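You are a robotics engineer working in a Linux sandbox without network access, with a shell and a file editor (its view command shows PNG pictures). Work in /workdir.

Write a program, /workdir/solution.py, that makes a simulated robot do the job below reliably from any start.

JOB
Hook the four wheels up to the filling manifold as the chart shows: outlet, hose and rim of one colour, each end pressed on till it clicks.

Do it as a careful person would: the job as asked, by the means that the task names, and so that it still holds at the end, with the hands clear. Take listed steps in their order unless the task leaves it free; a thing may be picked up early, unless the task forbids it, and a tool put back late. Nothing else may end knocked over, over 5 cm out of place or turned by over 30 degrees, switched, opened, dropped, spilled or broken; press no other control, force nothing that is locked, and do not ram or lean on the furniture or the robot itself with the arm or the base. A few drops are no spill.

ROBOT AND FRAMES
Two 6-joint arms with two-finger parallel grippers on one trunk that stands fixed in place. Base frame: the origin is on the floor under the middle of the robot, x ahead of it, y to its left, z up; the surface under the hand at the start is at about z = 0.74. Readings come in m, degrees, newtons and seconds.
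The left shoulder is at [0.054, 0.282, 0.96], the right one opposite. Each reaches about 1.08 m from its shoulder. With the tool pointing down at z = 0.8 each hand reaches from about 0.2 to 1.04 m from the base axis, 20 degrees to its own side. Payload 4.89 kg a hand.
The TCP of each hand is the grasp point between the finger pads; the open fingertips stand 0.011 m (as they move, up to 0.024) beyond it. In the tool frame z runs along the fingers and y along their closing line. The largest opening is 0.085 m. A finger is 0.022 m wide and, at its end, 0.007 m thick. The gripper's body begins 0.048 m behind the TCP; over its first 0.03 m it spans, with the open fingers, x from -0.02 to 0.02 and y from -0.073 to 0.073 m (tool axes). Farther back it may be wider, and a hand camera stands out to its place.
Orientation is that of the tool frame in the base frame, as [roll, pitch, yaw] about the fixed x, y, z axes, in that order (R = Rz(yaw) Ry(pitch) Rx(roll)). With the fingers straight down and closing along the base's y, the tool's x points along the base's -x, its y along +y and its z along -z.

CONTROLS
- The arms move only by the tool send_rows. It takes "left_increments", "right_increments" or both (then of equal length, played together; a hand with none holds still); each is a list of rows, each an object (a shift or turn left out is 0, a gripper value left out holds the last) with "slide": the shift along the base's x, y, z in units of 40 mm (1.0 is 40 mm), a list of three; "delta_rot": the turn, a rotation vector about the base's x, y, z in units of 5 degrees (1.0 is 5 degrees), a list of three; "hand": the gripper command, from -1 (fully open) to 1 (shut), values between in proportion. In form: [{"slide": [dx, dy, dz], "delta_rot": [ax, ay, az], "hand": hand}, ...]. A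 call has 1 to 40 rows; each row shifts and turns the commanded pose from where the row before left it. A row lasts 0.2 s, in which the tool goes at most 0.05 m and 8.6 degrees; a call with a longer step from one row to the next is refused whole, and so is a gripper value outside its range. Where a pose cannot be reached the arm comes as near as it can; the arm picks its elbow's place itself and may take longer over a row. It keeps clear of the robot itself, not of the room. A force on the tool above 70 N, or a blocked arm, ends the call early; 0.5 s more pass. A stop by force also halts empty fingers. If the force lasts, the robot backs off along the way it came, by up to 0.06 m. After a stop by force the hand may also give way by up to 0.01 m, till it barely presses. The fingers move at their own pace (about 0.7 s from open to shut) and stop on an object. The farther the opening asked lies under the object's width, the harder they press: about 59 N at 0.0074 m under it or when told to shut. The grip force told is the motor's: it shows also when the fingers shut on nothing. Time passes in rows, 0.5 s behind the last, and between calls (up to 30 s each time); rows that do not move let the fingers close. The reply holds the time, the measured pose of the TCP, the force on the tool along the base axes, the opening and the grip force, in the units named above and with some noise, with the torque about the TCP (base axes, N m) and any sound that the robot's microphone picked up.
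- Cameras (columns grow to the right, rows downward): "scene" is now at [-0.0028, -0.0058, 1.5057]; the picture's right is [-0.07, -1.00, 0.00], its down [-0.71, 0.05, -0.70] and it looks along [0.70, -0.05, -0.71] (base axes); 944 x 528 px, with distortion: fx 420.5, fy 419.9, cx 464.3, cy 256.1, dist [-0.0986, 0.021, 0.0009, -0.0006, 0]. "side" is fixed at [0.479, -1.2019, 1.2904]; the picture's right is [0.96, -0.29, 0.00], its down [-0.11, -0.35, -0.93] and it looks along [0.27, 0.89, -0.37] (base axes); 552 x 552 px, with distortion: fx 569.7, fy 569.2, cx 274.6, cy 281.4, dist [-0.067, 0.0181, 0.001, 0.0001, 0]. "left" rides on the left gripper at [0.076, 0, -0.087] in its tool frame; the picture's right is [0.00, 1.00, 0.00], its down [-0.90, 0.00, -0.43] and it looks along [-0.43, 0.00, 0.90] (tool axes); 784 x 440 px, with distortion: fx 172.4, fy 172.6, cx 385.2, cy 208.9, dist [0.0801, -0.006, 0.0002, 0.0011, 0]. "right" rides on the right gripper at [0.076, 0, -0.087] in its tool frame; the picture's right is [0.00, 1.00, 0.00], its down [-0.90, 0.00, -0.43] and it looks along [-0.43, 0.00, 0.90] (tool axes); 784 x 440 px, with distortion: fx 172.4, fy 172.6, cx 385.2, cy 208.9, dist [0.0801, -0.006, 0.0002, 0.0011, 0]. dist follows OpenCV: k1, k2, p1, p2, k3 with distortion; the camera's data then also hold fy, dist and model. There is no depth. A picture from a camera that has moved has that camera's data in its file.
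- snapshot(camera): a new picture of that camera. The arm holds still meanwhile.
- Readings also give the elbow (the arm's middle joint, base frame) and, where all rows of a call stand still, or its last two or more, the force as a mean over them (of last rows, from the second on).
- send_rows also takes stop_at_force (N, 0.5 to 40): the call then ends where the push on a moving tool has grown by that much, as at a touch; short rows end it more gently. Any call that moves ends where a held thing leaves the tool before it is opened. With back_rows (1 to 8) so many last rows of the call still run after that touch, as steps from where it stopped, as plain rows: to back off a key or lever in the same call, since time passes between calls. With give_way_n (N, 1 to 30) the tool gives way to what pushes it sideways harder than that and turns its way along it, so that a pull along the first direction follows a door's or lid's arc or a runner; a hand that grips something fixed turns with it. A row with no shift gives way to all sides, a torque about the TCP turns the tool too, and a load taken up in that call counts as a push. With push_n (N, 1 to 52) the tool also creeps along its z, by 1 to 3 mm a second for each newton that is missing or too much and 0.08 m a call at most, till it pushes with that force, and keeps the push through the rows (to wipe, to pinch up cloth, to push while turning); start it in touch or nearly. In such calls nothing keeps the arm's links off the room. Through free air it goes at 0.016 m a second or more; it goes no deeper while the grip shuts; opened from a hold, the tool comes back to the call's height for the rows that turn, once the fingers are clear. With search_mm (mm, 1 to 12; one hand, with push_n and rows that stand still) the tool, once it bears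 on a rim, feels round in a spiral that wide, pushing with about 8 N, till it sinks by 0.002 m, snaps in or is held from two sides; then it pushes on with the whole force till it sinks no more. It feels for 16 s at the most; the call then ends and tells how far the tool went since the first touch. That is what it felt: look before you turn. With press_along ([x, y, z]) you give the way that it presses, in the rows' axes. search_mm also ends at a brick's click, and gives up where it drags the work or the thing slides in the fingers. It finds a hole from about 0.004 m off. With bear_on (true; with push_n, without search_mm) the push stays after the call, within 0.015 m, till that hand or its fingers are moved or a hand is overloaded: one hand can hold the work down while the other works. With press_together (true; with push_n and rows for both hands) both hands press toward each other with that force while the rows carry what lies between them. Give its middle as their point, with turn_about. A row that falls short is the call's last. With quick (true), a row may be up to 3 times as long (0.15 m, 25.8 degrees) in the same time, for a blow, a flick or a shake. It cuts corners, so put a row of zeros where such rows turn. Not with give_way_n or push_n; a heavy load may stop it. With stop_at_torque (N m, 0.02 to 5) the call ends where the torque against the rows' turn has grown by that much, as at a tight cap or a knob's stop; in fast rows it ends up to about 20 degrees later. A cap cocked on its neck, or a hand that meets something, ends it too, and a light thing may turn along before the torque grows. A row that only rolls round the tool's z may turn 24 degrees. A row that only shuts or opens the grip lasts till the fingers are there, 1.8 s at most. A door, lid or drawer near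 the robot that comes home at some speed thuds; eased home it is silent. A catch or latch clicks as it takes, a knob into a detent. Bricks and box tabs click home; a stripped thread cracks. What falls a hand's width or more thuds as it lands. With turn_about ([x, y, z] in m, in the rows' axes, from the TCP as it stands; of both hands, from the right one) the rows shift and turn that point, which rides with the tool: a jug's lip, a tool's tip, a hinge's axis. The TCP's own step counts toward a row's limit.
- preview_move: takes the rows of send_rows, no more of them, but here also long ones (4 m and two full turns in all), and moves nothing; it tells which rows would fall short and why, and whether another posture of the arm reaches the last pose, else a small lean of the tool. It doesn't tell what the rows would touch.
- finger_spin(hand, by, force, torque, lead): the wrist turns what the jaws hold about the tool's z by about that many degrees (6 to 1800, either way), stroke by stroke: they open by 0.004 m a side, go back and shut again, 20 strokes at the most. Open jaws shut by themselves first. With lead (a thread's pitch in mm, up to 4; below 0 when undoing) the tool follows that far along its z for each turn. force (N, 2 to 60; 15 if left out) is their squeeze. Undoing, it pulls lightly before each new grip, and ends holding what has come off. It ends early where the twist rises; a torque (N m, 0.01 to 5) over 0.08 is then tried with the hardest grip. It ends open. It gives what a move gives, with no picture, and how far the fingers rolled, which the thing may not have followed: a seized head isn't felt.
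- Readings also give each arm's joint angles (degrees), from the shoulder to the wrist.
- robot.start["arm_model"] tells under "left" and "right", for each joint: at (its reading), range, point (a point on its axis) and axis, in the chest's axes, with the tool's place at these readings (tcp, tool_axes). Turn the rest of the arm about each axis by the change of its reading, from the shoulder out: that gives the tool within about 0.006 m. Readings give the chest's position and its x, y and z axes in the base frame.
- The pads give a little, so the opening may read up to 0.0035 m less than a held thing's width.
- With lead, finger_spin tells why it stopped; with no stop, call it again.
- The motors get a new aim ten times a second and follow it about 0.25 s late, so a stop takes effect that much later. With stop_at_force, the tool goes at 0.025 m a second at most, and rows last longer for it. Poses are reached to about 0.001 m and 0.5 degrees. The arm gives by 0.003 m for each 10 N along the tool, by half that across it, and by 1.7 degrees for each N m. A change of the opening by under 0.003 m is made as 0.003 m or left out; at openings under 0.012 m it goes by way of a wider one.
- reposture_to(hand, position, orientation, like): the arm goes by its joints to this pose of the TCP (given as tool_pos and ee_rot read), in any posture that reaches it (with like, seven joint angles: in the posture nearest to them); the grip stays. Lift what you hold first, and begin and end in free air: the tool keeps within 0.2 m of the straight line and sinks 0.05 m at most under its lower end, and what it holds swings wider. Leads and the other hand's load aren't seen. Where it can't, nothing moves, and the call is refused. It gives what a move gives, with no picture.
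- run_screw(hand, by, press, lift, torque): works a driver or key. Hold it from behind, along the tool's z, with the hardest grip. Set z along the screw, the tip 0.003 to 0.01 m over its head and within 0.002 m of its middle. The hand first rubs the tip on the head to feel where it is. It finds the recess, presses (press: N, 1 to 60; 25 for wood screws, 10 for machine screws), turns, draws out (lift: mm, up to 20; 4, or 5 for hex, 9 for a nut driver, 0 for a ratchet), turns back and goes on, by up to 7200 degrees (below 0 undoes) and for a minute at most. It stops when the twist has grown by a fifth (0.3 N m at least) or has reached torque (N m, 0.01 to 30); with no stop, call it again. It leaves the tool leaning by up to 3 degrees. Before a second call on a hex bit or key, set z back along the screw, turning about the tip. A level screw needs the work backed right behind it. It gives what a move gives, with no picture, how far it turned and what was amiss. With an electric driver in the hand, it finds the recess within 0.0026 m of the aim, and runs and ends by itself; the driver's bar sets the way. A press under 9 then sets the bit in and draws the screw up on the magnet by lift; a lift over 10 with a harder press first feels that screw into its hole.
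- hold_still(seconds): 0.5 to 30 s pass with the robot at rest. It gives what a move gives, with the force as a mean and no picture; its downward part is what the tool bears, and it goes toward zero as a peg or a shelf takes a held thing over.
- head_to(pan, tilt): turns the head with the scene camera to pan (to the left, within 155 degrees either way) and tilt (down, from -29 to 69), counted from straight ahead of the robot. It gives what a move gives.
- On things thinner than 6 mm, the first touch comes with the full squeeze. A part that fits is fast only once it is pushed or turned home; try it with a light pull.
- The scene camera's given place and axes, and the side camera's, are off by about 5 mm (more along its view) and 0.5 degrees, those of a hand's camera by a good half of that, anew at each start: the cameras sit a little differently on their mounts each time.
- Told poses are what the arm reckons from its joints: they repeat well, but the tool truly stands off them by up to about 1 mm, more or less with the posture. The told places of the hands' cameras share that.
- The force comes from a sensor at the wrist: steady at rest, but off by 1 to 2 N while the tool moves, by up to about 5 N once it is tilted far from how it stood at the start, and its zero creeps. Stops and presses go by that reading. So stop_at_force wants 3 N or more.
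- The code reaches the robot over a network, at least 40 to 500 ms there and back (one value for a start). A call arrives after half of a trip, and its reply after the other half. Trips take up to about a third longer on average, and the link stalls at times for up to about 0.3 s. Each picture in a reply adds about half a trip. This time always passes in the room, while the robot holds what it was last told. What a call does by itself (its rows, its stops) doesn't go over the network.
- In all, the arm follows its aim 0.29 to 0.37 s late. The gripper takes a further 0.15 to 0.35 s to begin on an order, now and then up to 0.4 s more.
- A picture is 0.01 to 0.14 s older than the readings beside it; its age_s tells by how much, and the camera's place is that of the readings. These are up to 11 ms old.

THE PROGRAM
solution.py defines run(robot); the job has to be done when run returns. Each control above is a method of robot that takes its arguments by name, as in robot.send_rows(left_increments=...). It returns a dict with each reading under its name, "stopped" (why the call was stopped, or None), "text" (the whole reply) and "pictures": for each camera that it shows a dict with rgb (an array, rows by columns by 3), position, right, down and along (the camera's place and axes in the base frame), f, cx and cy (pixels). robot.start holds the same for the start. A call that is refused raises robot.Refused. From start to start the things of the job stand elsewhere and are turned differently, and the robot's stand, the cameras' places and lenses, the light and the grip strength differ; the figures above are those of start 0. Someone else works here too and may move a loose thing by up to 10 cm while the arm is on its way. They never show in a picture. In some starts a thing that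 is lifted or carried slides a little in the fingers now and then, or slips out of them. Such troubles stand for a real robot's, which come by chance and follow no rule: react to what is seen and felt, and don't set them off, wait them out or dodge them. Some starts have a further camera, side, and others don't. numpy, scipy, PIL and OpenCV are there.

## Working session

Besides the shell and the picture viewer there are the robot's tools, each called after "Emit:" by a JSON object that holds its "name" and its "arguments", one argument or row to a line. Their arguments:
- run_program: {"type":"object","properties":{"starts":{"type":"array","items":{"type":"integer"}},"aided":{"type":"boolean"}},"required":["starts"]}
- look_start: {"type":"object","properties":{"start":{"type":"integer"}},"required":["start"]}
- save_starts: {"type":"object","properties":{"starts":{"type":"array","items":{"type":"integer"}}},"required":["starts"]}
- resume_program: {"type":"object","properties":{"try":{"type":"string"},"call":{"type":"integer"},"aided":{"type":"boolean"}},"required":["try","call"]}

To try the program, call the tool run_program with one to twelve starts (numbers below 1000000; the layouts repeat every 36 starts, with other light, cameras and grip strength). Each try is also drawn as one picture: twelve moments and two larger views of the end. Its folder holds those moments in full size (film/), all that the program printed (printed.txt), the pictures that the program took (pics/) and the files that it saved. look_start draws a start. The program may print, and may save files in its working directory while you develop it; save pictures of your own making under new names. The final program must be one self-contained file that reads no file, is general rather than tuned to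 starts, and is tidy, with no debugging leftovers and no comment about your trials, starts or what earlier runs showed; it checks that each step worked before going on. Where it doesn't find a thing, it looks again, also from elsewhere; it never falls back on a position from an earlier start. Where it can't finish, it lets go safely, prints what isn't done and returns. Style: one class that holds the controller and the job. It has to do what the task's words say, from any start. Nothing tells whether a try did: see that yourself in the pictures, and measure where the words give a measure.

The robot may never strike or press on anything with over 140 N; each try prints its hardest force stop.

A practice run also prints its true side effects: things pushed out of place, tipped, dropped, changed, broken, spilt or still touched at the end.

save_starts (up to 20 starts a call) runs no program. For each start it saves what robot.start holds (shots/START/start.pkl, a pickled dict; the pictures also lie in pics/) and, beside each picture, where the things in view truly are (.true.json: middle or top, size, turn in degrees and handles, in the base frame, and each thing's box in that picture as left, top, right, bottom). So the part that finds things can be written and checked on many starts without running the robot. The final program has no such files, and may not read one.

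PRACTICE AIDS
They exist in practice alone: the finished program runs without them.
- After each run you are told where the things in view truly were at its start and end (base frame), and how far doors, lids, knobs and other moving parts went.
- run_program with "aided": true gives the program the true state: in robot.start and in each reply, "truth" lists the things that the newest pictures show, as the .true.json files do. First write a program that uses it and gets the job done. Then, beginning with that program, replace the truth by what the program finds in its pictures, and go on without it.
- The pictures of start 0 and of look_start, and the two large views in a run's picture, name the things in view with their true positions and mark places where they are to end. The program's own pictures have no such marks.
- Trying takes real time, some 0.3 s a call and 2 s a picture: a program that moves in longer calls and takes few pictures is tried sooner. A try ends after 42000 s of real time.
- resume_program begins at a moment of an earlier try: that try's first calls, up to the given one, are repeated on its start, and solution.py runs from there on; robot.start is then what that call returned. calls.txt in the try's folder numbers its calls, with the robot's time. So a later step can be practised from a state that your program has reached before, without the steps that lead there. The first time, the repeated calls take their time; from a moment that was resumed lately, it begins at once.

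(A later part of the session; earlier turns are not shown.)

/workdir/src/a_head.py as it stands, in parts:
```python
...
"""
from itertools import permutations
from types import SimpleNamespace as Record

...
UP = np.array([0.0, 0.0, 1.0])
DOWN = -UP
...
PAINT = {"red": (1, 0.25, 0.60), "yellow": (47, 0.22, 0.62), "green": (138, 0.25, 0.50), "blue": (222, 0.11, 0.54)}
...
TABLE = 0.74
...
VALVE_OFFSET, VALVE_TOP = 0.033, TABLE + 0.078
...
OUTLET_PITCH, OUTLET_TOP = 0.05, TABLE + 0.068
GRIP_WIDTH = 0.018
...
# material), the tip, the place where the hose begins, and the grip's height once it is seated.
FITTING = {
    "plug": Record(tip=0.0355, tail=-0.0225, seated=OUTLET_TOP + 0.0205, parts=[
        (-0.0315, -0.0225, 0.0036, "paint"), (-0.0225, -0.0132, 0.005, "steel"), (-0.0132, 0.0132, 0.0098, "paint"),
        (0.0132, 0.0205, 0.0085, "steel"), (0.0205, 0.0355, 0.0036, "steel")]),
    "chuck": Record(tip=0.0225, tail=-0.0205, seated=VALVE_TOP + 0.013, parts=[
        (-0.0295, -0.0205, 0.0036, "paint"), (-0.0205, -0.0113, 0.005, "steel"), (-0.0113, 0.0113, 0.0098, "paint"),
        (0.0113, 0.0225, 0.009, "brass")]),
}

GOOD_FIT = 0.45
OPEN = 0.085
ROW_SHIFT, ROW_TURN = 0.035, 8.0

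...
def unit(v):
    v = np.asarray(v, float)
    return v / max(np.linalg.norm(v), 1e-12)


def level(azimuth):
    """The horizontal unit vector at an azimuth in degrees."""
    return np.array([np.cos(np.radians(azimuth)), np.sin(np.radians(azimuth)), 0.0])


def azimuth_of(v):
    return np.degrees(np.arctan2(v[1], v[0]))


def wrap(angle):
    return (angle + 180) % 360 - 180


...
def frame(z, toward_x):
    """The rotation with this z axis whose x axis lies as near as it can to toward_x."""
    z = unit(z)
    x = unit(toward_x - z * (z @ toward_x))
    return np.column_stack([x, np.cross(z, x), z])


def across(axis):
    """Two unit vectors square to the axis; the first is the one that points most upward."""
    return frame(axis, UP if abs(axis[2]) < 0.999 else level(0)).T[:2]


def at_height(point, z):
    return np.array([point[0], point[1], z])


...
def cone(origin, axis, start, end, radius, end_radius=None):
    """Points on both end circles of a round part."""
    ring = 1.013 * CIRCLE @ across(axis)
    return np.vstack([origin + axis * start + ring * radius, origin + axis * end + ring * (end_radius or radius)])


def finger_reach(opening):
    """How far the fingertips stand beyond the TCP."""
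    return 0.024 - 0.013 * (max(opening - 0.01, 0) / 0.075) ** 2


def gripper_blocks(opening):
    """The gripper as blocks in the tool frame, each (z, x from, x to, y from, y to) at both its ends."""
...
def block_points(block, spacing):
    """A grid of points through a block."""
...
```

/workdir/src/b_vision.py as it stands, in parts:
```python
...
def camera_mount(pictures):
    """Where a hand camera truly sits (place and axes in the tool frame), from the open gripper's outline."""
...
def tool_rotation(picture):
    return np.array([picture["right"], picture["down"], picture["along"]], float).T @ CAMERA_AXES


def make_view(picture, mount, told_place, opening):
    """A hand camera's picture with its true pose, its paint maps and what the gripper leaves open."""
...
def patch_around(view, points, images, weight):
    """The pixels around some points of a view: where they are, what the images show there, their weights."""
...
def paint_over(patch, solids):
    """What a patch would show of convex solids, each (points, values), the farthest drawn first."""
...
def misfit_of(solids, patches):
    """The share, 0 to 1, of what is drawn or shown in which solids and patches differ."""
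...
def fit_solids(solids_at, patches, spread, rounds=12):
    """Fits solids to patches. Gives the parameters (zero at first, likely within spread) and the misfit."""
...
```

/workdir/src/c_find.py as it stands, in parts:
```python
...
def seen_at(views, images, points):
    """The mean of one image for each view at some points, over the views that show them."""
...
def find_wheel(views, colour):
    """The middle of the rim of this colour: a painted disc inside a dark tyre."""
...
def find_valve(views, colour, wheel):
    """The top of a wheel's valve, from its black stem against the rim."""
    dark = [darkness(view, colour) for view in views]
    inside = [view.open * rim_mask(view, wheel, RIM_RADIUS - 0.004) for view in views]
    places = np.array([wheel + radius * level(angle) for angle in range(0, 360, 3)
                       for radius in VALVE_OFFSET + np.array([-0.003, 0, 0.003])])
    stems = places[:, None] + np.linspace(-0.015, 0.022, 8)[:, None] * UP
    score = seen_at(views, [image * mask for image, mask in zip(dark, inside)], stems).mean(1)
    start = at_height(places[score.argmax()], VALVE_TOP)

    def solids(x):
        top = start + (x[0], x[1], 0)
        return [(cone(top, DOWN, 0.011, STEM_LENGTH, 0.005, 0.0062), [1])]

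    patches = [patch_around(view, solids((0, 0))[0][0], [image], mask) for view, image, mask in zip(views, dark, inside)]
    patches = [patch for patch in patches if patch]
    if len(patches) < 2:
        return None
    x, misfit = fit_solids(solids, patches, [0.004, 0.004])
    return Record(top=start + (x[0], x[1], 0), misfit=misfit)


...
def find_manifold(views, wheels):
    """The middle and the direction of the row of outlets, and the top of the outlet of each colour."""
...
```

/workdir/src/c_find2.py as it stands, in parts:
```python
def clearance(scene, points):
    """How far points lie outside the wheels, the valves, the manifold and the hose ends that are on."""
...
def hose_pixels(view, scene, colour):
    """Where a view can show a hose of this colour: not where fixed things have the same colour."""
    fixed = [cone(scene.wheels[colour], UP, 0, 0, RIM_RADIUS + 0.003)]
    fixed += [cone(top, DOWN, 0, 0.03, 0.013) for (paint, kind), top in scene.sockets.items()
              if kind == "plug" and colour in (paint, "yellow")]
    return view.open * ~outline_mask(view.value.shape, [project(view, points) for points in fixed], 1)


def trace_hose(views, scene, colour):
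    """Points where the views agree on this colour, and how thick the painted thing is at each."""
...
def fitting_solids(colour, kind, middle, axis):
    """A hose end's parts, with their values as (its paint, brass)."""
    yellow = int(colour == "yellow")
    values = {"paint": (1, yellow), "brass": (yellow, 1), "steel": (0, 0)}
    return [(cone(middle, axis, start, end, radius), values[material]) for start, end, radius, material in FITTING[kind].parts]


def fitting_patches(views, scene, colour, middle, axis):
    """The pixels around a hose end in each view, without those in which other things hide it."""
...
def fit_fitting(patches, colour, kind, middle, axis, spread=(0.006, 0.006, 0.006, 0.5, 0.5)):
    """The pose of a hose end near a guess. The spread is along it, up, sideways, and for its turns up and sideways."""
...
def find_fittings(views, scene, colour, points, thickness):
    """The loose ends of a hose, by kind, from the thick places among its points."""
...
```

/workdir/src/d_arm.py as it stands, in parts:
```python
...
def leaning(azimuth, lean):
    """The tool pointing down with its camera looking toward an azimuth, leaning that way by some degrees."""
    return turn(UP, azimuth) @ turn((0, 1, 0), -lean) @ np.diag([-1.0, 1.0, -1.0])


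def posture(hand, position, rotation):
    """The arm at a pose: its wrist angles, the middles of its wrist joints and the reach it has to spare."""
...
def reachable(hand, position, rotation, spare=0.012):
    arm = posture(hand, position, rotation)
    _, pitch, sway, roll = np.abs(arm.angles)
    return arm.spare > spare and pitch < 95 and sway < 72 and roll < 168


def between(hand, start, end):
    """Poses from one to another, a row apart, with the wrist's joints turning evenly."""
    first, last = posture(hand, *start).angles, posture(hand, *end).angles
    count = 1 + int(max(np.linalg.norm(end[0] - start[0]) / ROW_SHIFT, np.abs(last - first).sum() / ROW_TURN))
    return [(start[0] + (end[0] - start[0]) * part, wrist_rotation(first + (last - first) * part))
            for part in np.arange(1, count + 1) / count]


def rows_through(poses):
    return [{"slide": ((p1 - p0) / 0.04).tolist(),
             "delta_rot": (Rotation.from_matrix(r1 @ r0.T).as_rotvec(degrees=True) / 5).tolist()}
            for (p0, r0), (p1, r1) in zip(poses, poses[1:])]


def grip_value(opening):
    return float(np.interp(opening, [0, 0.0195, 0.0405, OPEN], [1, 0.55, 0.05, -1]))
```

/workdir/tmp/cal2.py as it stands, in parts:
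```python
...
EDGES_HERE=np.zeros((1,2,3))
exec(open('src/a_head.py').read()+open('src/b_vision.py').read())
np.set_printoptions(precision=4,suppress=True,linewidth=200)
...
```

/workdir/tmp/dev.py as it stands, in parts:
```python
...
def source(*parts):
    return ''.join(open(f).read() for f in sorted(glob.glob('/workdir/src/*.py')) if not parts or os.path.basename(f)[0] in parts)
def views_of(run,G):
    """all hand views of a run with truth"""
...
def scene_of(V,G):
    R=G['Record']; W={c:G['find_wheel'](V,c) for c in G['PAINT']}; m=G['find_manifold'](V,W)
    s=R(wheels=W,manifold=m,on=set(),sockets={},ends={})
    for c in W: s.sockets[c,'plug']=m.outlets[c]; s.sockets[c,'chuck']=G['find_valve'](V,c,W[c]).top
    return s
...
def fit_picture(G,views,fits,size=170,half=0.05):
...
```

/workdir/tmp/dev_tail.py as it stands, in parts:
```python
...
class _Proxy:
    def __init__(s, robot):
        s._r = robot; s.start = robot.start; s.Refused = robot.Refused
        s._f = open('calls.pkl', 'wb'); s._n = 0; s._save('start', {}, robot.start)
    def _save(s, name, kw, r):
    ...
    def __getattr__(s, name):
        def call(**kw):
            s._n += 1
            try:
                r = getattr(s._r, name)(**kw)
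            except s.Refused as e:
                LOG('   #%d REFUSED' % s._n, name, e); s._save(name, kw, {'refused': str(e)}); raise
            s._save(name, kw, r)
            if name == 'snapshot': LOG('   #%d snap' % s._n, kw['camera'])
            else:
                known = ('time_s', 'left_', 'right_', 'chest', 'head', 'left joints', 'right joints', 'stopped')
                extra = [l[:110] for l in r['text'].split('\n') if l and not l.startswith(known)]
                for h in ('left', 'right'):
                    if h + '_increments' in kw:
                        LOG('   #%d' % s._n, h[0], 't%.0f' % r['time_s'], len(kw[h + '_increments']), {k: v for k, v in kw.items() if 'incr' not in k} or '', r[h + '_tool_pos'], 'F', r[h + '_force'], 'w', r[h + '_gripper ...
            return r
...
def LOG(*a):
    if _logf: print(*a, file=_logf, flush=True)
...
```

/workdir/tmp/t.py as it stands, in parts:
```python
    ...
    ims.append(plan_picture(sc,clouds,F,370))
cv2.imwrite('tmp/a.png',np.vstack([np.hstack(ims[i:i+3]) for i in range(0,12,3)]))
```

```bash
cd /workdir && python - <<'E'
s=open('src/c_find2.py').read()
s=s.replace('''              if kind == "plug" and colour in (paint, "yellow")]
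''','''              if kind == "plug" and colour in (paint, "yellow")]
    if colour == "yellow":
        fixed.append(cone(at_height(scene.manifold.middle, TABLE + 0.022), scene.manifold.front, -0.016, -0.036, 0.011))
''')
open('src/c_find2.py','w').write(s)
E
cat > tmp/t2.py <<'E'
import sys; sys.path.insert(0,'tmp')
from dev import *
exec(source('a','b','c'))
data={k:[] for k in FITTING}; ims=[]
for run in ('17','1','30','3'):
    A=views_of('runs/009_start'+run,globals())[2:]; sc=scene_of(A[:6],globals())
    for c in ('red','green','blue'):
        V=A[6:12]; P,th=trace_hose(V,sc,c)
        for k,f in find_fittings(V,sc,c,P,th).items():
            vs=sorted(V,key=lambda v:np.linalg.norm(v.place-f.middle))
            data[k].append((f,fitting_patches(vs,sc,c,f.middle,f.axis)[:3]))
            if run=='17' and c!='red': ims.append(fit_picture(globals(),[p.view for p in data[k][-1][1]][:2],[f],380,0.036))
cv2.imwrite('tmp/a.png',np.vstack([np.hstack(ims[:2]),np.hstack(ims[2:4])]))
def parts(k,d):
    half,r,fl,fr,tl,tr,hr=d
    p=[(-half-fl-0.009,-half-fl,hr,'paint'),(-half-fl,-half,fr,'steel'),(-half,half,r,'paint'),(half,half+tl,tr,'steel' if k=='plug' else 'brass')]
    return p+([(half+tl,0.0355,0.0036,'steel')] if k=='plug' else [])
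for k,d in (('plug',[0.0132,0.0098,0.0093,0.005,0.0073,0.0085,0.0036]),('chuck',[0.0113,0.0098,0.0092,0.005,0.0112,0.009,0.0036])):
    d=np.array(d)
    for it in range(3):
        FITTING[k].parts=parts(k,d); data[k]=[(fit_fitting(p,f.colour,k,f.middle,f.axis),p) for f,p in data[k]]
        print(k,d*1000,np.mean([f.misfit for f,_ in data[k]]))
        def res(d):
            FITTING[k].parts=parts(k,d)
            return np.concatenate([(paint_over(q,fitting_solids(f.colour,k,f.middle,f.axis))-q.shown).ravel()*np.repeat(q.weight,2) for f,p in data[k] for q in p])
        d=least_squares(res,d,diff_step=0.02,loss='soft_l1',f_scale=0.4,max_nfev=8,x_scale=0.001).x
E
python tmp/t2.py
```

```text
plug [13.2  9.8  9.3  5.   7.3  8.5  3.6] 0.21404234241155531
plug [12.3407  9.1972 12.4052  5.6601 28.0289  8.3619  3.9062] 0.1724756497899914
plug [12.216   9.0843 13.3664  5.2935 27.3112  8.4361  3.959 ] 0.1707079310969075
chuck [11.3  9.8  9.2  5.  11.2  9.   3.6] 0.2973562627880489
chuck [10.4952  9.2767 12.3935  5.2759  0.5707  7.0279  3.9397] 0.2019911656225387
chuck [10.1472  9.2258 13.2216  5.0228  0.2974  7.7034  3.971 ] 0.19881405537129856
```

View /workdir/tmp/a.png

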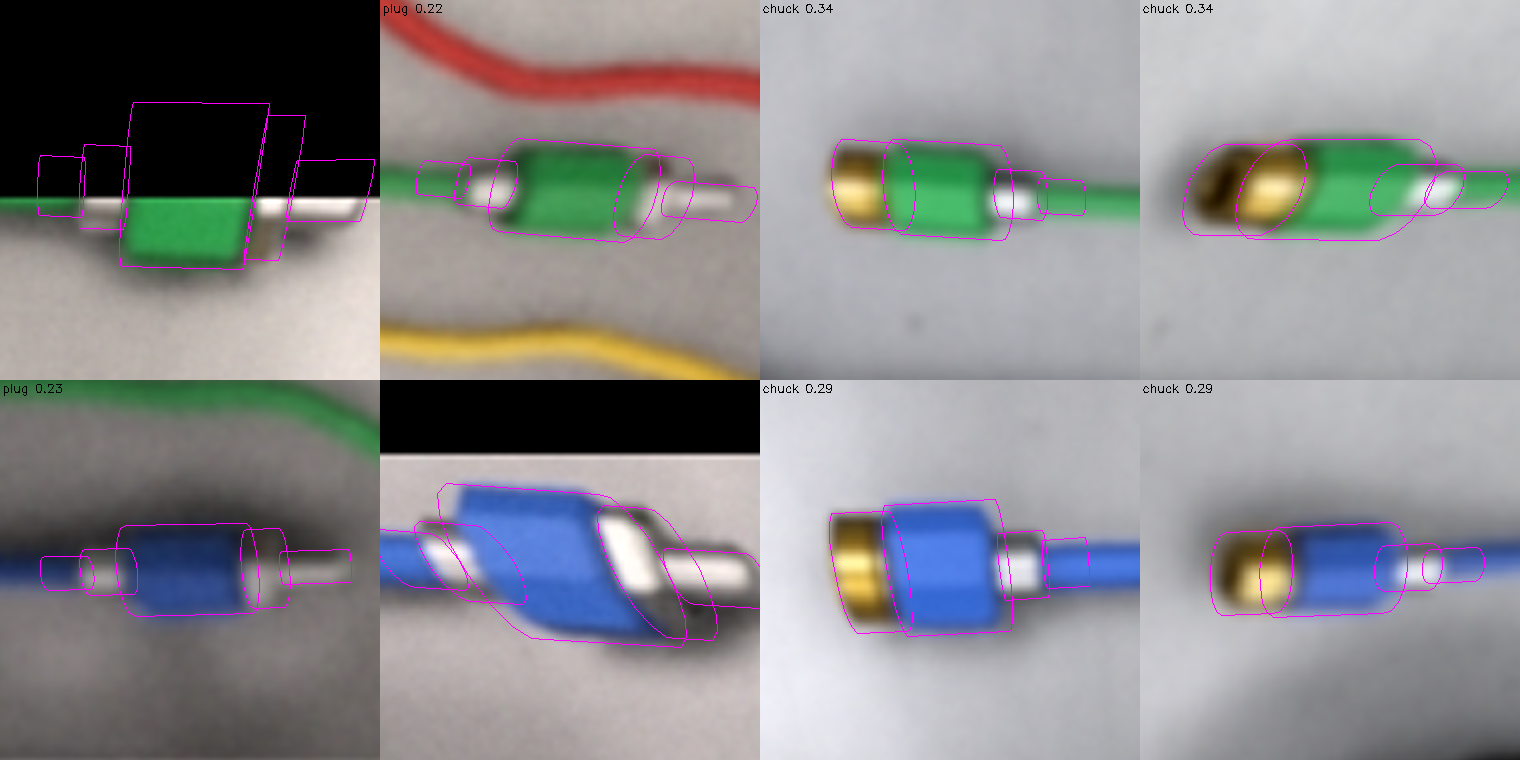

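```bash
cd /workdir && python - <<'E'
s=open('src/a_head.py').read()
i=s.index('FITTING = {'); j=s.index('GOOD_FIT')
s=s[:i]+'''FITTING = {
    "plug": Record(tip=0.0355, tail=-0.0225, seated=OUTLET_TOP + 0.0205, parts=[
        (-0.032, -0.023, 0.0038, "paint"), (-0.023, -0.0125, 0.0052, "steel"), (-0.0125, 0.0125, 0.0092, "paint"),
        (0.0125, 0.0205, 0.0083, "steel"), (0.0205, 0.0355, 0.0036, "steel")]),
    "chuck": Record(tip=0.0225, tail=-0.0205, seated=VALVE_TOP + 0.013, parts=[
        (-0.03, -0.021, 0.0038, "paint"), (-0.021, -0.0105, 0.0052, "steel"), (-0.0105, 0.0105, 0.0092, "paint"),
        (0.0105, 0.022, 0.0085, "brass")]),
}
INNER_HOSE, OUTER_HOSE = 0.30, 0.44

CARRY, TRAVEL = TABLE + 0.165, TABLE + 0.28
'''+s[j:]
s=s.replace("from itertools import permutations\n","from functools import lru_cache\nfrom itertools import permutations, product\n")
open('src/a_head.py','w').write(s)
s=open('src/c_find2.py').read()
s=s.replace('"brass": (yellow, 1)','"brass": (0.85 * yellow, 0.85)')
open('src/c_find2.py','w').write(s)
E
cat > src/e_plan.py <<'E'

# ---------------------------------------------------------------- planning

@lru_cache
def gripper_points(opening):
    return np.vstack([block_points(block, 0.009) for block in gripper_blocks(opening)])


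def placed(pose, points):
    return pose[0] + points @ pose[1].T


def moved(pose, offset):
    return pose[0] + offset, pose[1]


def count_inside(blocks, pose, points, margin=0.005):
    """How many of the points lie in or close to some blocks of the tool."""
    x, y, z = ((points - pose[0]) @ pose[1]).T
    inside = np.zeros(len(points), bool)
    for one, other in np.array(blocks):
        part = np.clip((z - one[0]) / (other[0] - one[0]), 0, 1)[:, None]
        level_z, x0, x1, y0, y1 = (one + part * (other - one)).T
        inside |= np.max([np.abs(z - level_z), x0 - x, x - x1, y0 - y, y - y1], 0) < margin
    return inside.sum()


def soft_things(scene, colour):
    """Points on the other hoses and on their loose ends."""
    points = [cloud for paint, cloud in scene.hoses.items() if paint != colour]
    points += [cone(fit.middle, fit.axis, start, end, radius - 0.003)[::4] for fit in scene.ends.values()
               if fit.colour != colour for start, end, radius, _ in FITTING[fit.kind].parts]
    return np.vstack(points)


def can_reach(scene, hand, poses):
    """Whether an arm gets to all these poses with its wrist clear of the table and the work."""
    if not all(reachable(hand, *pose) for pose in poses):
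        return False
    joints = np.vstack([posture(hand, *pose).joints for pose in poses])
    return min(clearance(scene, joints).min(), joints[:, 2].min() - TABLE) > 0.08


def holding(held, place, azimuth, dip=90):
    """The tool's pose with the held end at a place, its tip dipping by some degrees, its hose toward an azimuth."""
    cos, sin = np.cos(np.radians(dip)), np.sin(np.radians(dip))
    rotation = (frame(sin * DOWN - cos * level(azimuth), cos * DOWN + sin * level(azimuth))
                @ frame(held.axis, np.array([0, 0, 1.0])).T)
    return place - rotation @ held.middle, rotation


def in_tool(pose, fit):
    return Record(middle=(fit.middle - pose[0]) @ pose[1], axis=fit.axis @ pose[1])


def grasps_of(scene, fit):
    """The ways to take a hose end: the fingers slant against its axis, so that its tip stands free of them."""
    others, own = soft_things(scene, fit.colour), scene.hoses[fit.colour]
    others = others[np.linalg.norm(others - fit.middle, axis=1) < 0.25]
    own = own[np.linalg.norm(own - fit.middle, axis=1) > 0.045]
    up, sideways = across(fit.axis)
    options = []
    for slant, roll in product((45, 55, 65, 75), range(-180, 180, 12)):
        inward = -np.cos(np.radians(roll)) * up - np.sin(np.radians(roll)) * sideways
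        rotation = frame(np.cos(np.radians(slant)) * fit.axis + np.sin(np.radians(slant)) * inward, fit.axis)
        corner = fit.middle + fit.axis * min(0, 0.016 - 0.022 * np.sin(np.radians(slant)))
        touching = corner - rotation @ (-0.011, 0, finger_reach(GRIP_WIDTH)), rotation
        for opening in (0.036, 0.027):
            lowest = min(placed(touching, gripper_points(width))[:, 2].min() for width in (opening, GRIP_WIDTH))
            depth = min(0.012, (lowest - TABLE - 0.0012) / max(-inward[2], 0.05))
            if depth < 0.0055 or inward[2] > 0.3:
                continue
            pose = moved(touching, inward * depth)
            way_in = [moved(pose, -inward * back) for back in (0, 0.012, 0.03, 0.055)]
            room = min(clearance(scene, placed(step, gripper_points(opening))).min() for step in way_in[::2])
            if room < 0.002:
                continue
            blocks, tip = gripper_blocks(opening), finger_reach(opening)
            jaws = [[(z, -0.011, 0.011, -opening / 2 - 0.008, opening / 2 + 0.008) for z in (tip, tip - 0.035)]]
            cost = (0.05 * (slant - 45) + 400 * max(0.0075 - depth, 0) + 0.6 * (opening < 0.03)
                    + 300 * max(0.008 - room, 0) + 0.5 * (1 + rotation[2, 2]) + 0.003 * abs(roll)
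                    + 0.5 * count_inside(jaws, pose, np.vstack([others, own]), 0.0035)
                    + 0.04 * sum(count_inside(blocks, step, np.vstack([others, own])) for step in way_in))
            options.append(Record(pose=pose, inward=inward, opening=opening, slant=slant, cost=cost,
                                  held=in_tool(pose, fit)))
    return options


def seated_middle(scene, colour, kind):
    return at_height(scene.sockets[colour, kind], FITTING[kind].seated)


def seatings_of(scene, fit, held):
    """The azimuths from which a held end can be pressed on and left again, with what each costs."""
    place, others = seated_middle(scene, fit.colour, fit.kind), soft_things(scene, fit.colour)
    options = []
    for azimuth in range(-130, 131, 10):
        pose = holding(held, place, azimuth)
        way = [pose, moved(pose, 0.035 * UP), moved(pose, 0.075 * UP), moved(pose, 0.015 * UP - 0.04 * level(azimuth))]
        room = min(clearance(scene, placed(step, gripper_points(LET_GO))).min() for step in way[::3])
        if room > 0.002:
            touched = sum(count_inside(gripper_blocks(LET_GO), step, others) for step in way)
            options.append(Record(azimuth=azimuth, place=place, way=way, cost=300 * max(0.005 - room, 0) + 0.03 * touched))
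    return options


def hose_length(scene, colour):
    outer = np.linalg.norm(scene.sockets[colour, "plug"] - scene.manifold.middle) > OUTLET_PITCH
    return OUTER_HOSE if outer else INNER_HOSE


def other_end(kind):
    return "chuck" if kind == "plug" else "plug"


def landing_cost(scene, colour, spot):
    """How ill a spot suits a hose's free end. It belongs on the open strip in front of the manifold."""
    spot = at_height(spot, TABLE + 0.01)
    offset = spot - scene.manifold.middle
    before, room = offset @ scene.manifold.front, clearance(scene, spot)
    if not 0.02 < before < 0.165 or abs(offset @ scene.manifold.along) > 0.48 or room < 0.025:
        return np.inf
    ends = [fit.middle for fit in scene.ends.values() if fit.colour != colour]
    return (60 * max(0.06 - room, 0) + 60 * max(before - 0.125, 0)
            + sum(30 * max(0.045 - np.linalg.norm(end - spot), 0) for end in ends))


def astray(scene, colour):
    """Whether a loose hose lies over or among the manifold and the wheels."""
    points = scene.hoses[colour]
    behind = (points - scene.manifold.middle) @ scene.manifold.front < 0.015
    return (behind & (clearance(scene, points * (1, 1, 0) + TABLE * UP) < 0.02)).sum() > 5


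def trails_of(scene, fit):
    """Where the hose can trail from its first socket: as it is dragged there, or lifted clear and laid."""
    socket, length = scene.sockets[fit.colour, fit.kind], hose_length(scene, fit.colour)
    span = length - 0.13
    options = [Record(azimuth=azimuth, landing=socket + span * level(azimuth), lift=True, cost=2.5)
               for azimuth in range(-180, 180, 6)]
    free = scene.ends.get((fit.colour, other_end(fit.kind)))
    if free and not astray(scene, fit.colour):
        offset = (free.middle - socket) * (1, 1, 0)
        if np.linalg.norm(offset) > 0.55 * span:
            landing = socket + offset * min(1, span / np.linalg.norm(offset))
            landing += scene.manifold.front * 0.5 * ((free.middle - landing) @ scene.manifold.front)
            options.append(Record(azimuth=azimuth_of(landing - socket), landing=landing, lift=False, cost=0))
    for trail in options:
        line = at_height(socket, TABLE + 0.11) + np.arange(0.02, 0.12, 0.01)[:, None] * level(trail.azimuth)
        trail.cost += landing_cost(scene, fit.colour, trail.landing) + 100 * max(0.012 - clearance(scene, line).min(), 0)
    return [trail for trail in options if np.isfinite(trail.cost)]


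def bearing(pose, held):
    """The azimuth and dip at which a pose holds a hose end."""
    axis = pose[1] @ held.axis
    return azimuth_of(np.cross(pose[1][:, 1], DOWN)), np.degrees(np.arcsin(-axis[2]))


def hanging(scene, fit, held, spot, azimuth):
    """The pose from which the hose hangs free with its lower end just over a spot."""
    height = TABLE + hose_length(scene, fit.colour) - 0.01
    return holding(held, at_height(spot - 0.08 * level(azimuth), height), azimuth, 45)


def sweep_round(scene, fit, grasp, seating):
    """Poses that take a hose's second end round the first, by the front, the gripper facing it."""
    anchor = scene.sockets[fit.colour, other_end(fit.kind)]
    front = azimuth_of(scene.manifold.front)
    offsets = [(place - anchor)[:2] for place in (fit.middle, seating.place)]
    angles = [wrap(azimuth_of(offset) - front) for offset in offsets]
    radii = np.minimum(np.linalg.norm(offsets, axis=1), hose_length(scene, fit.colour) - 0.12)
    azimuths = bearing(grasp.pose, grasp.held)[0], seating.azimuth
    poses = []
    for part in np.linspace(0, 1, 2 + int(abs(angles[1] - angles[0]) / 25))[:-1]:
        angle, radius = (1 - part) * np.array([angles[0], radii[0]]) + part * np.array([angles[1], radii[1]])
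        facing = np.clip(angle + wrap(front + 180), min(azimuths), max(azimuths))
        poses.append(holding(grasp.held, at_height(anchor + radius * level(front + angle), CARRY),
                             azimuths[0] if part == 0 else facing, 70 if part == 0 else 90))
    return poses


def way_over(scene, hand, fit, grasp, seating, trail):
    """The poses that lift a hose end and those that then bring it near its place; None if out of reach."""
    azimuth, _ = bearing(grasp.pose, grasp.held)
    lift = [moved(grasp.pose, -0.03 * grasp.inward + 0.01 * UP)]
    if trail is None:
        carry = sweep_round(scene, fit, grasp, seating)
    elif trail.lift:
        middle = scene.hoses[fit.colour].mean(0)
        over = [hanging(scene, fit, grasp.held, middle + part * (trail.landing - middle), azimuth) for part in (0, 0.3, 0.6, 1)]
        lift += [holding(grasp.held, at_height(fit.middle, CARRY), azimuth, 25)]
        lift += [pose for pose in over if reachable(hand, *pose)][:1]
        facing = seating.azimuth + 0.5 * wrap(trail.azimuth - seating.azimuth)
        carry = [hanging(scene, fit, grasp.held, trail.landing, facing)]
    else:
        lift += [holding(grasp.held, at_height(fit.middle, CARRY - 0.04), azimuth, 40)]
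        carry = [holding(grasp.held, at_height(seating.place + 0.09 * scene.manifold.front, CARRY), seating.azimuth, 70)]
    return (lift, carry) if can_reach(scene, hand, lift + carry) else None


def best_plan(scene, fit, hands, luck):
    """The cheapest way to bring a hose end to its socket. Luck adds to each grasp's and seating's cost."""
    grasps = grasps_of(scene, fit)
    second = (fit.colour, other_end(fit.kind)) in scene.on
    trails = [None] if second else trails_of(scene, fit)
    to_anchor = azimuth_of(scene.sockets[fit.colour, other_end(fit.kind)] - scene.sockets[fit.colour, fit.kind])
    plans = []
    for hand, slant in product(hands, {grasp.slant for grasp in grasps}):
        usable = [(grasp.cost + luck(), grasp) for grasp in grasps if grasp.slant == slant
                  and can_reach(scene, hand, [grasp.pose, moved(grasp.pose, -0.06 * grasp.inward)])]
        if not usable:
            continue
        grasp_cost, grasp = min(usable, key=lambda option: option[0])
        for seating in seatings_of(scene, fit, grasp.held):
            if can_reach(scene, hand, seating.way):
                seating_cost = seating.cost + luck() + 30 * max(0.04 - posture(hand, *seating.way[2]).spare, 0)
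                for trail in trails:
                    askew = wrap(seating.azimuth - (to_anchor if second else trail.azimuth))
                    cost = grasp_cost + seating_cost + (0.3 * (askew / 45) ** 2 if second else trail.cost + (askew / 45) ** 2)
                    plans.append(Record(hand=hand, fit=fit, grasp=grasp, seating=seating, trail=trail, cost=cost))
    return first_workable(scene, plans)


def first_workable(scene, plans):
    for plan in sorted(plans, key=lambda plan: plan.cost)[:300]:
        way = way_over(scene, plan.hand, plan.fit, plan.grasp, plan.seating, plan.trail)
        if way:
            plan.lift, plan.carry = way
            return plan
    return None


def tidy_plan(scene, fit, hands, luck):
    """The cheapest way to lift a loose hose by one end and lay it along the front of the manifold."""
    manifold, span = scene.manifold, hose_length(scene, fit.colour) - 0.02
    ends = np.array([end.middle for end in scene.ends.values() if end.colour != fit.colour]).reshape(-1, 3)
    grasps, plans = grasps_of(scene, fit), []
    for hand in hands:
        usable = [(grasp.cost + luck(), grasp) for grasp in grasps
                  if can_reach(scene, hand, [grasp.pose, moved(grasp.pose, -0.06 * grasp.inward)])]
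        if not usable:
            continue
        grasp_cost, grasp = min(usable, key=lambda option: option[0])
        for before, along, sign in product(np.arange(0.08, 0.155, 0.015), np.arange(-0.45, 0.46, 0.05), (1, -1)):
            place = at_height(manifold.middle + before * manifold.front + along * manifold.along, TABLE + 0.011)
            azimuth = azimuth_of(sign * manifold.along)
            line = place + np.linspace(0, span, 20)[:, None] * level(azimuth)
            pose = holding(grasp.held, place, azimuth, 0)
            cost = (grasp_cost + luck() + landing_cost(scene, fit.colour, line[0]) + landing_cost(scene, fit.colour, line[-1])
                    + 60 * np.maximum(0.035 - np.linalg.norm(line[:, None] - ends, axis=-1).min(0), 0).sum()
                    + abs(azimuth - bearing(grasp.pose, grasp.held)[0]) / 360)
            if np.isfinite(cost) and can_reach(scene, hand, [pose]):
                plans.append(Record(hand=hand, fit=fit, grasp=grasp, cost=cost, seating=Record(azimuth=azimuth, place=place),
                                    trail=Record(azimuth=azimuth, landing=line[-1], lift=True)))
    return first_workable(scene, plans)

E
sed -i 's/^OPEN = 0.085/OPEN, LET_GO = 0.085, 0.032/' src/a_head.py
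cat > src/f_job.py <<'E'

# ---------------------------------------------------------------- the job

class WheelHookUp:
    """Drives the robot through the job: look over the table, put one hose end on, look again."""

    STATIONS = [((0.68, 0.16), 18), ((0.82, 0.22), -5), ((0.74, 0.45), 5)]
    MOST_STEPS = 30

    def __init__(self, robot):
        self.robot = robot
        self.reading = robot.start
        self.mounts = {}
        self.told_places = {}
        for hand in SIDE:
            picture = robot.start["pictures"][hand]
            self.told_places[hand] = (picture["position"] - self.pose(hand)[0]) @ tool_rotation(picture)
        self.scene = Record(manifold=None, wheels={}, sockets={}, on=set(), hoses={}, ends={})
        self.setbacks = Counter()
        self.random = np.random.default_rng(0)

    # ---- moving and feeling

    def pose(self, hand):
        return (np.array(self.reading[hand + "_tool_pos"]),
                Rotation.from_euler("xyz", self.reading[hand + "_ee_rot"], degrees=True).as_matrix())

    def width(self, hand):
        return self.reading[hand + "_gripper_width"]

    def force(self, hand):
        return np.array(self.reading.get(hand + "_mean force", self.reading[hand + "_force"]))

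    def send(self, rows, **options):
        """Plays rows, given by hand, and tells whether they ran to their end."""
        count = max(map(len, rows.values()))
        for first in range(0, count, 40):
            part = {hand + "_increments": (own + [{}] * (count - len(own)))[first:first + 40] for hand, own in rows.items()}
            self.reading = self.robot.send_rows(**part, **options)
            if self.reading["stopped"]:
                return False
        return True

    def rows_to(self, hand, poses, step=ROW_SHIFT, opening=None):
        path = [self.pose(hand)]
        for pose in poses:
            path += between(hand, path[-1], pose, step)
        rows = rows_through(path)
        if opening is not None:
            rows[0]["hand"] = grip_value(opening)
        return rows

    def go(self, hand, *poses, step=ROW_SHIFT, opening=None, **options):
        return self.send({hand: self.rows_to(hand, poses, step, opening) + [{}]}, **options)

    def shift(self, hand, offset, step=0.005, **options):
        """Moves the hand's aim by an offset, whatever it presses on."""
        count = 1 + int(np.linalg.norm(offset) / step)
        return self.send({hand: [{"slide": (offset / count / 0.04).tolist()}] * count + [{}] * 3}, **options)

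    def grip(self, hand, opening):
        self.send({hand: [{"hand": grip_value(opening)}]})

    def holds(self, hand):
        return abs(self.width(hand) - GRIP_WIDTH - 0.001) < 0.0035

    def aloft(self, hand, pose):
        """A pose at travelling height over another, drawn in toward the shoulder as far as the reach asks."""
        position = at_height(pose[0], max(TRAVEL, pose[0][2]))
        while posture(hand, position, pose[1]).spare < 0.012:
            position = position + 0.01 * unit(np.array([0.06, 0.42 * SIDE[hand], position[2]]) - position)
        return position, pose[1]

    def go_both(self, place, lean):
        """Takes the open hands to a place and its mirror image at travelling height."""
        self.send({hand: self.rows_to(hand, [(np.array([place[0], place[1] * side, TRAVEL]), leaning(0, lean))], opening=OPEN)
                   + [{}] for hand, side in SIDE.items()})

    def park(self):
        self.go_both((0.6, 0.6), 0)

    def withdraw(self, hand):
        """Lifts the empty hand out of the work and takes it to its own side."""
        self.go(hand, self.aloft(hand, self.pose(hand)), step=0.02)
        self.go(hand, (np.array([0.66, 0.3 * SIDE[hand], TRAVEL]), leaning(0, 0)))

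    # ---- looking

    def picture(self, hand):
        return self.robot.snapshot(camera=hand)["pictures"][hand]

    def look(self, hand):
        return make_view(self.picture(hand), self.mounts[hand], self.told_places[hand], self.width(hand))

    def survey(self):
        """Looks over the table from six places, others after each setback, and tells whether the work was found."""
        pictures = {hand: [] for hand in SIDE}
        for place, lean in self.STATIONS:
            aside = self.random.uniform((-0.05, -0.02), (0.01, 0.05)) if self.setbacks else 0
            self.go_both(np.array(place) + aside, lean)
            for hand in SIDE:
                pictures[hand].append(self.picture(hand))
        self.park()
        self.mounts = self.mounts or {hand: camera_mount(pictures[hand]) for hand in SIDE}
        views = [make_view(picture, self.mounts[hand], self.told_places[hand], OPEN)
                 for hand in SIDE for picture in pictures[hand]]
        if not self.find_sockets(views):
            return False
        self.find_hoses(views)
        return True

    def find_sockets(self, views):
        scene = self.scene
        for colour in PAINT:
            wheel = find_wheel(views, colour)
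            if wheel is None:
                return False
            if (colour, "chuck") in scene.on:
                valve = scene.sockets[colour, "chuck"]
                if np.linalg.norm(wheel - scene.wheels[colour]) > 0.008:
                    valve = valve + wheel - scene.wheels[colour]
            else:
                valve = find_valve(views, colour, wheel)
            if valve is None:
                return False
            scene.wheels[colour], scene.sockets[colour, "chuck"] = wheel, valve
        scene.manifold = scene.manifold or find_manifold(views, scene.wheels)
        if scene.manifold:
            scene.sockets.update({(colour, "plug"): top for colour, top in scene.manifold.outlets.items()})
        return scene.manifold is not None

    def find_hoses(self, views):
        """Traces the hoses and finds their loose ends. An end that lies loose again no longer counts as on."""
        scene = self.scene
        scene.ends = {}
        for colour in sorted(PAINT, key=lambda colour: colour == "yellow"):
            points, thickness = trace_hose(views, scene, colour)
            scene.hoses[colour] = points[np.unique(np.round(points / 0.005), axis=0, return_index=True)[1]]
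            for kind, fit in find_fittings(views, scene, colour, points, thickness).items():
                if (colour, kind) in scene.on and not stands_on(views, scene, colour, kind):
                    scene.on.remove((colour, kind))
                if (colour, kind) not in scene.on:
                    scene.ends[colour, kind] = fit

    def look_closely(self, plan):
        """The hose end as it shows from two places just over the planned grasp; None if it is no longer there."""
        hand, fit, grasp = plan.hand, plan.fit, plan.grasp
        over = moved(grasp.pose, -0.055 * grasp.inward + 0.015 * UP)
        self.go(hand, self.aloft(hand, over), opening=0.045)
        views = []
        for side in (1, -1):
            self.go(hand, moved(over, 0.03 * side * unit(over[1][:, 1] * (1, 1, 0))), step=0.025)
            views.append(self.look(hand))
        return refit(views, self.scene, fit)

    # ---- handling a hose end

    def take(self, plan):
        """Grips the hose end and gives its pose in the tool, or None with the hand open again."""
        hand, fit, grasp = plan.hand, plan.fit, plan.grasp
        self.go(hand, moved(grasp.pose, -0.055 * grasp.inward), moved(grasp.pose, -0.022 * grasp.inward),
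                step=0.015, opening=grasp.opening)
        near = refit([self.look(hand)], self.scene, fit)
        if near is None or np.linalg.norm(near.middle - fit.middle) > 0.006:
            self.go(hand, moved(grasp.pose, -0.055 * grasp.inward), step=0.015)
            return None
        offset = near.middle - fit.middle
        aim = moved(grasp.pose, (offset - grasp.inward * (offset @ grasp.inward)) * (1, 1, 0))
        self.go(hand, aim, step=0.004, stop_at_force=7)
        if np.linalg.norm(self.pose(hand)[0] - aim[0]) < 0.0035:
            self.grip(hand, 0)
            if self.holds(hand):
                held = in_tool(self.pose(hand), near)
                held.middle[1], held.axis = 0, unit(held.axis * (1, 0, 1))
                return held
            self.grip(hand, grasp.opening)
        self.go(hand, moved(grasp.pose, -0.055 * grasp.inward), step=0.015)
        return None

    def carry(self, plan):
        """Lifts the held end, minding that the hose comes free, and brings it near its place."""
        hand = plan.hand
        return (self.go(hand, *plan.lift, step=0.015, stop_at_force=7) and self.holds(hand)
                and self.go(hand, *plan.carry, step=0.02) and self.holds(hand))

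    def line_up(self, plan, held):
        """Looks at the held end and its socket from just over it. Gives the end's pose in the tool, or None."""
        hand, scene, colour, kind = plan.hand, self.scene, plan.fit.colour, plan.fit.kind
        azimuth, views = plan.seating.azimuth, []
        for aside in ((0.025, -0.025) if kind == "chuck" else (0,)):
            place = at_height(scene.sockets[colour, kind] + aside * level(azimuth + 90), CARRY - 0.01)
            if not (self.go(hand, holding(held, place, azimuth), step=0.015) and self.holds(hand)):
                return None
            views.append(self.look(hand))
        if kind == "chuck":
            wheel = find_wheel(views, colour)
            valve = None if wheel is None else find_valve(views, colour, wheel)
            if valve is None:
                return None
            scene.wheels[colour], scene.sockets[colour, kind] = wheel, valve
        return held_pose(views[-1], scene, plan.fit, held)

    def press_on(self, plan, held):
        """Feels the held end into its socket and presses, a little harder each time, until it snaps."""
        hand, colour, kind = plan.hand, plan.fit.colour, plan.fit.kind
        seated = holding(held, seated_middle(self.scene, colour, kind), plan.seating.azimuth)
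        entry = self.scene.sockets[colour, kind][2] + FITTING[kind].tip - FITTING[kind].seated
        if not (self.go(hand, moved(seated, (entry + 0.03) * UP), step=0.015)
                and self.go(hand, moved(seated, (entry + 0.004) * UP), step=0.005, stop_at_force=5)):
            return False
        self.send({hand: [{}] * 4})
        free = self.force(hand)
        self.send({hand: [{}] * 5}, push_n=10, search_mm=6, press_along=DOWN.tolist())
        for _ in range(25):
            if "snap" in self.reading["text"]:
                break
            load, above = self.force(hand) - free, self.pose(hand)[0][2] - seated[0][2]
            if load[2] > 55 or above < -0.006 or above > entry - 0.0015:
                break
            self.shift(hand, 0.003 * DOWN + 0.0002 * load * (1, 1, 0))
        snapped = "snap" in self.reading["text"]
        for _ in range(6):
            load = self.force(hand) - free
            if np.linalg.norm(load) < 3:
                break
            self.shift(hand, load * (0.0002, 0.0002, 0.0004))
        return snapped

    def leave(self, plan):
        """Lets go of a seated end and backs out from under its hose."""
        hand, back = plan.hand, -level(plan.seating.azimuth)
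        self.grip(hand, LET_GO)
        pose = self.pose(hand)
        self.go(hand, moved(pose, 0.04 * back + 0.015 * UP), moved(pose, 0.07 * back + 0.08 * UP), step=0.01, stop_at_force=8)

    def lay_down(self, hand, held, place, azimuth):
        """Lays the held end flat at a place and lets go of it."""
        pose = holding(held, at_height(place, TABLE + 0.011), azimuth, 0)
        self.go(hand, moved(pose, 0.04 * UP), step=0.02)
        self.go(hand, pose, step=0.005, stop_at_force=4)
        self.grip(hand, LET_GO)
        self.go(hand, moved(self.pose(hand), 0.06 * UP), step=0.015)

    def give_back(self, plan, held):
        """Puts an end that did not go on back on the table, or only opens the hand if it is lost."""
        hand = plan.hand
        if not self.holds(hand):
            self.grip(hand, LET_GO)
            return
        place, azimuth = resting_place(self.scene, hand, plan.fit, held)
        pose = self.pose(hand)
        self.go(hand, moved(pose, max(CARRY - pose[0][2], 0) * UP), step=0.01, stop_at_force=10)
        self.go(hand, holding(held, at_height(place, CARRY - 0.03), azimuth, 45), step=0.02)
        self.lay_down(hand, held, place, azimuth)

    # ---- the job

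    def plan_for(self, fit, planner, hands=tuple(SIDE)):
        scatter = min(self.setbacks[fit.colour, fit.kind], 3)
        return planner(self.scene, fit, hands, lambda: self.random.uniform(0, scatter))

    def next_step(self):
        """The planner and the plan for what to do next: hoses are finished one by one, the inner ones first."""
        scene, options = self.scene, []
        for (colour, kind), fit in scene.ends.items():
            begun = (colour, other_end(kind)) in scene.on
            outer = hose_length(scene, colour) == OUTER_HOSE
            tidy = not begun and outer and astray(scene, colour)
            rank = -20 if begun else -10 if tidy else 10 * outer
            options.append((rank + 3 * self.setbacks[colour, kind], tidy_plan if tidy else best_plan, fit))
        best = (np.inf, None, None)
        for rank, planner, fit in sorted(options, key=lambda option: option[0]):
            plan = self.plan_for(fit, planner) if rank < best[0] else None
            if plan and rank + plan.cost < best[0]:
                best = (rank + plan.cost, planner, plan)
        return best[1:]

    def do_step(self, planner, plan):
        """Takes a hose end and either presses it on or lays its hose in front. Tells whether that worked."""
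        fit = self.look_closely(plan)
        plan = fit and self.plan_for(fit, planner, [plan.hand])
        held = plan and self.take(plan)
        if not held:
            return False
        if self.carry(plan):
            if planner is tidy_plan:
                self.lay_down(plan.hand, held, plan.seating.place, plan.seating.azimuth)
                return True
            lined_up = self.line_up(plan, held)
            if lined_up and self.press_on(plan, lined_up):
                self.scene.on.add((fit.colour, fit.kind))
                self.leave(plan)
                return True
        self.give_back(plan, held)
        return False

    def work(self):
        for _ in range(self.MOST_STEPS):
            if not self.survey():
                self.setbacks["survey"] += 1
                continue
            if len(self.scene.on) == 2 * len(PAINT):
                return
            planner, plan = self.next_step()
            if plan is None:
                self.setbacks["survey"] += 1
                continue
            if not self.do_step(planner, plan):
                self.setbacks[plan.fit.colour, plan.fit.kind] += 1
            self.withdraw(plan.hand)
        self.park()
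        missing = [" ".join(end) for end in product(PAINT, FITTING) if end not in self.scene.on]
        print("Not done: these hose ends are not on: " + ", ".join(missing))


def run(robot):
    WheelHookUp(robot).work()
E
cat >> src/c_find2.py <<'E'

def refit(views, scene, fit):
    """A hose end fitted anew in close views; None if it does not show there."""
    spread = (0.004, 0.004, 0.004, 0.3, 0.3) if len(views) > 1 else (0.003, 0.0001, 0.003, 0.003, 0.1)
    for _ in range(2):
        patches = fitting_patches(views, scene, fit.colour, fit.middle, fit.axis)
        if len(patches) < len(views):
            return None
        fit = fit_fitting(patches, fit.colour, fit.kind, fit.middle, fit.axis, spread)
    if fit.middle[2] < TABLE + 0.0115 and abs(fit.axis[2]) < 0.12:
        fit = fit_fitting(patches, fit.colour, fit.kind, at_height(fit.middle, TABLE + GRIP_WIDTH / 2),
                          unit(fit.axis * (1, 1, 0)), (0.004, 1e-6, 0.004, 1e-5, 0.3))
    other = fitting_solids(fit.colour, other_end(fit.kind), fit.middle, fit.axis)
    return fit if fit.misfit < min(GOOD_FIT, misfit_of(other, patches) + 0.03) else None


def held_pose(view, scene, fit, held):
    """Where a hose end sits between the fingers now, in the tool frame; None if it does not show there."""
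    position, rotation = view.tool
    inward = np.cross((0, 1, 0), held.axis)

    def pose(x):
        return held.middle + x[0] * held.axis + x[1] * inward, unit(held.axis + x[2] * inward)

    def solids(x):
        middle, axis = pose(x)
        return fitting_solids(fit.colour, fit.kind, position + rotation @ middle, rotation @ axis)

    patch = patch_around(view, np.vstack([points for points, _ in solids(np.zeros(3))]),
                         [view.paint[fit.colour], view.paint["yellow"]], view.open)
    if fit.colour != "yellow":
        patch.ground[:, 1] = patch.shown[:, 1]
    x, misfit = fit_solids(solids, [patch], (0.005, 0.0003, 0.02))
    middle, axis = pose(x)
    return Record(middle=middle, axis=axis, misfit=misfit) if misfit < 0.6 else None


def stands_on(views, scene, colour, kind):
    """Whether the hose's colour shows right over a socket, at an end's grip and where its hose begins."""
    points = seated_middle(scene, colour, kind) + np.array([0, 0.03])[:, None] * UP
    return seen_at(views, [cv2.dilate(view.paint[colour], np.ones((5, 5))) for view in views], points).min() > 0.7

E
cat >> src/e_plan.py <<'E'

def resting_place(scene, hand, fit, held):
    """A clear spot in front of the manifold, and the azimuth, at which a held end can be laid down."""
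    begun = (fit.colour, other_end(fit.kind)) in scene.on
    free = scene.ends.get((fit.colour, other_end(fit.kind)), fit)
    anchor = scene.sockets[fit.colour, other_end(fit.kind)] if begun else free.middle
    options = [(99, fit.middle, azimuth_of(-fit.axis))]
    for angle in range(-180, 180, 10):
        place = at_height(anchor + (hose_length(scene, fit.colour) - 0.13) * level(angle), TABLE + 0.011)
        pose = holding(held, place, wrap(angle + 180), 0)
        if can_reach(scene, hand, [pose]) and clearance(scene, placed(pose, gripper_points(LET_GO))).min() > 0.005:
            cost = landing_cost(scene, fit.colour, place) + 5 * np.linalg.norm(place - scene.sockets[fit.colour, fit.kind])
            options.append((cost, place, wrap(angle + 180)))
    return min(options, key=lambda option: option[0])[1:]

E
python - <<'E'
s=open('/workdir/src/a_head.py').read()
s=s.replace("from functools import","from collections import Counter\nfrom functools import")
open('/workdir/src/a_head.py','w').write(s)
s=open('/workdir/src/d_arm.py').read()
s=s.replace("def between(hand, start, end):","def between(hand, start, end, step):").replace("start[0]) / ROW_SHIFT","start[0]) / step")
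open('/workdir/src/d_arm.py','w').write(s)
s=open('/workdir/src/c_find.py').read()
s=s.replace("    return Record(top=start + (x[0], x[1], 0), misfit=misfit)","    return start + (x[0], x[1], 0) if misfit < 0.8 else None")
open('/workdir/src/c_find.py','w').write(s)
s=open('/workdir/tmp/dev.py').read()
s=s.replace("W[c]).top","W[c])").replace("ends={})","ends={},hoses={})")
open('/workdir/tmp/dev.py','w').write(s)
E
cat > tmp/dev_job.py <<'E'


def _brief(p):
    if p is None: return None
    az,dip=bearing(p.grasp.pose,p.grasp.held); t=p.trail
    return '%s %s %s cost %.1f | grasp c%.1f slant %d open %.3f az %.0f dip %.0f | seat az %.0f c%.1f | trail %s'%(p.hand,p.fit.colour,p.fit.kind,p.cost,p.grasp.cost,p.grasp.slant,p.grasp.opening,az,dip,p.seating.azimuth,getattr(p.seating,'cost',0),t and '%.0f %s lift %s c%.1f'%(t.azimuth,t.landing[:2].round(2),t.lift,getattr(t,'cost',0)))
def _fit(f): return f and '%s %s m%.2f'%(f.middle.round(4),f.axis.round(2),getattr(f,'misfit',0))
def _truth(job,colour,kind):
    t=getattr(job.robot,'truth',{}).get(colour+(' hose plug' if kind=='plug' else ' valve chuck'))
    return t and (t['centre'],t['tilt'])
def _centre(f,kind): return f.middle+f.axis*(FITTING[kind].tip+FITTING[kind].tail)/2
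def _wrap(name,after):
    f=getattr(WheelHookUp,name)
    def g(self,*a,**k):
        if name not in('plan_for','next_step','find_hoses'): LOG(' >',name)
        r=f(self,*a,**k); after(self,r,*a); return r
    setattr(WheelHookUp,name,g)
def _side(job):
    if FILM: job.robot.snapshot(camera='side' if 'side' in job.robot.start['pictures'] else 'scene')
def _surveyed(job,r):
    LOG('SURVEY',r,'on',sorted(job.scene.on),dict(job.setbacks))
    for (c,k),f in job.scene.ends.items(): LOG('    end',c,k,_fit(f),'centre',_centre(f,k).round(3),_truth(job,c,k))
    job._n=getattr(job,'_n',0)+1; _pk.dump(job.scene,open('scene%02d.pkl'%job._n,'wb')); _side(job)
def _lined(job,r,plan,held):
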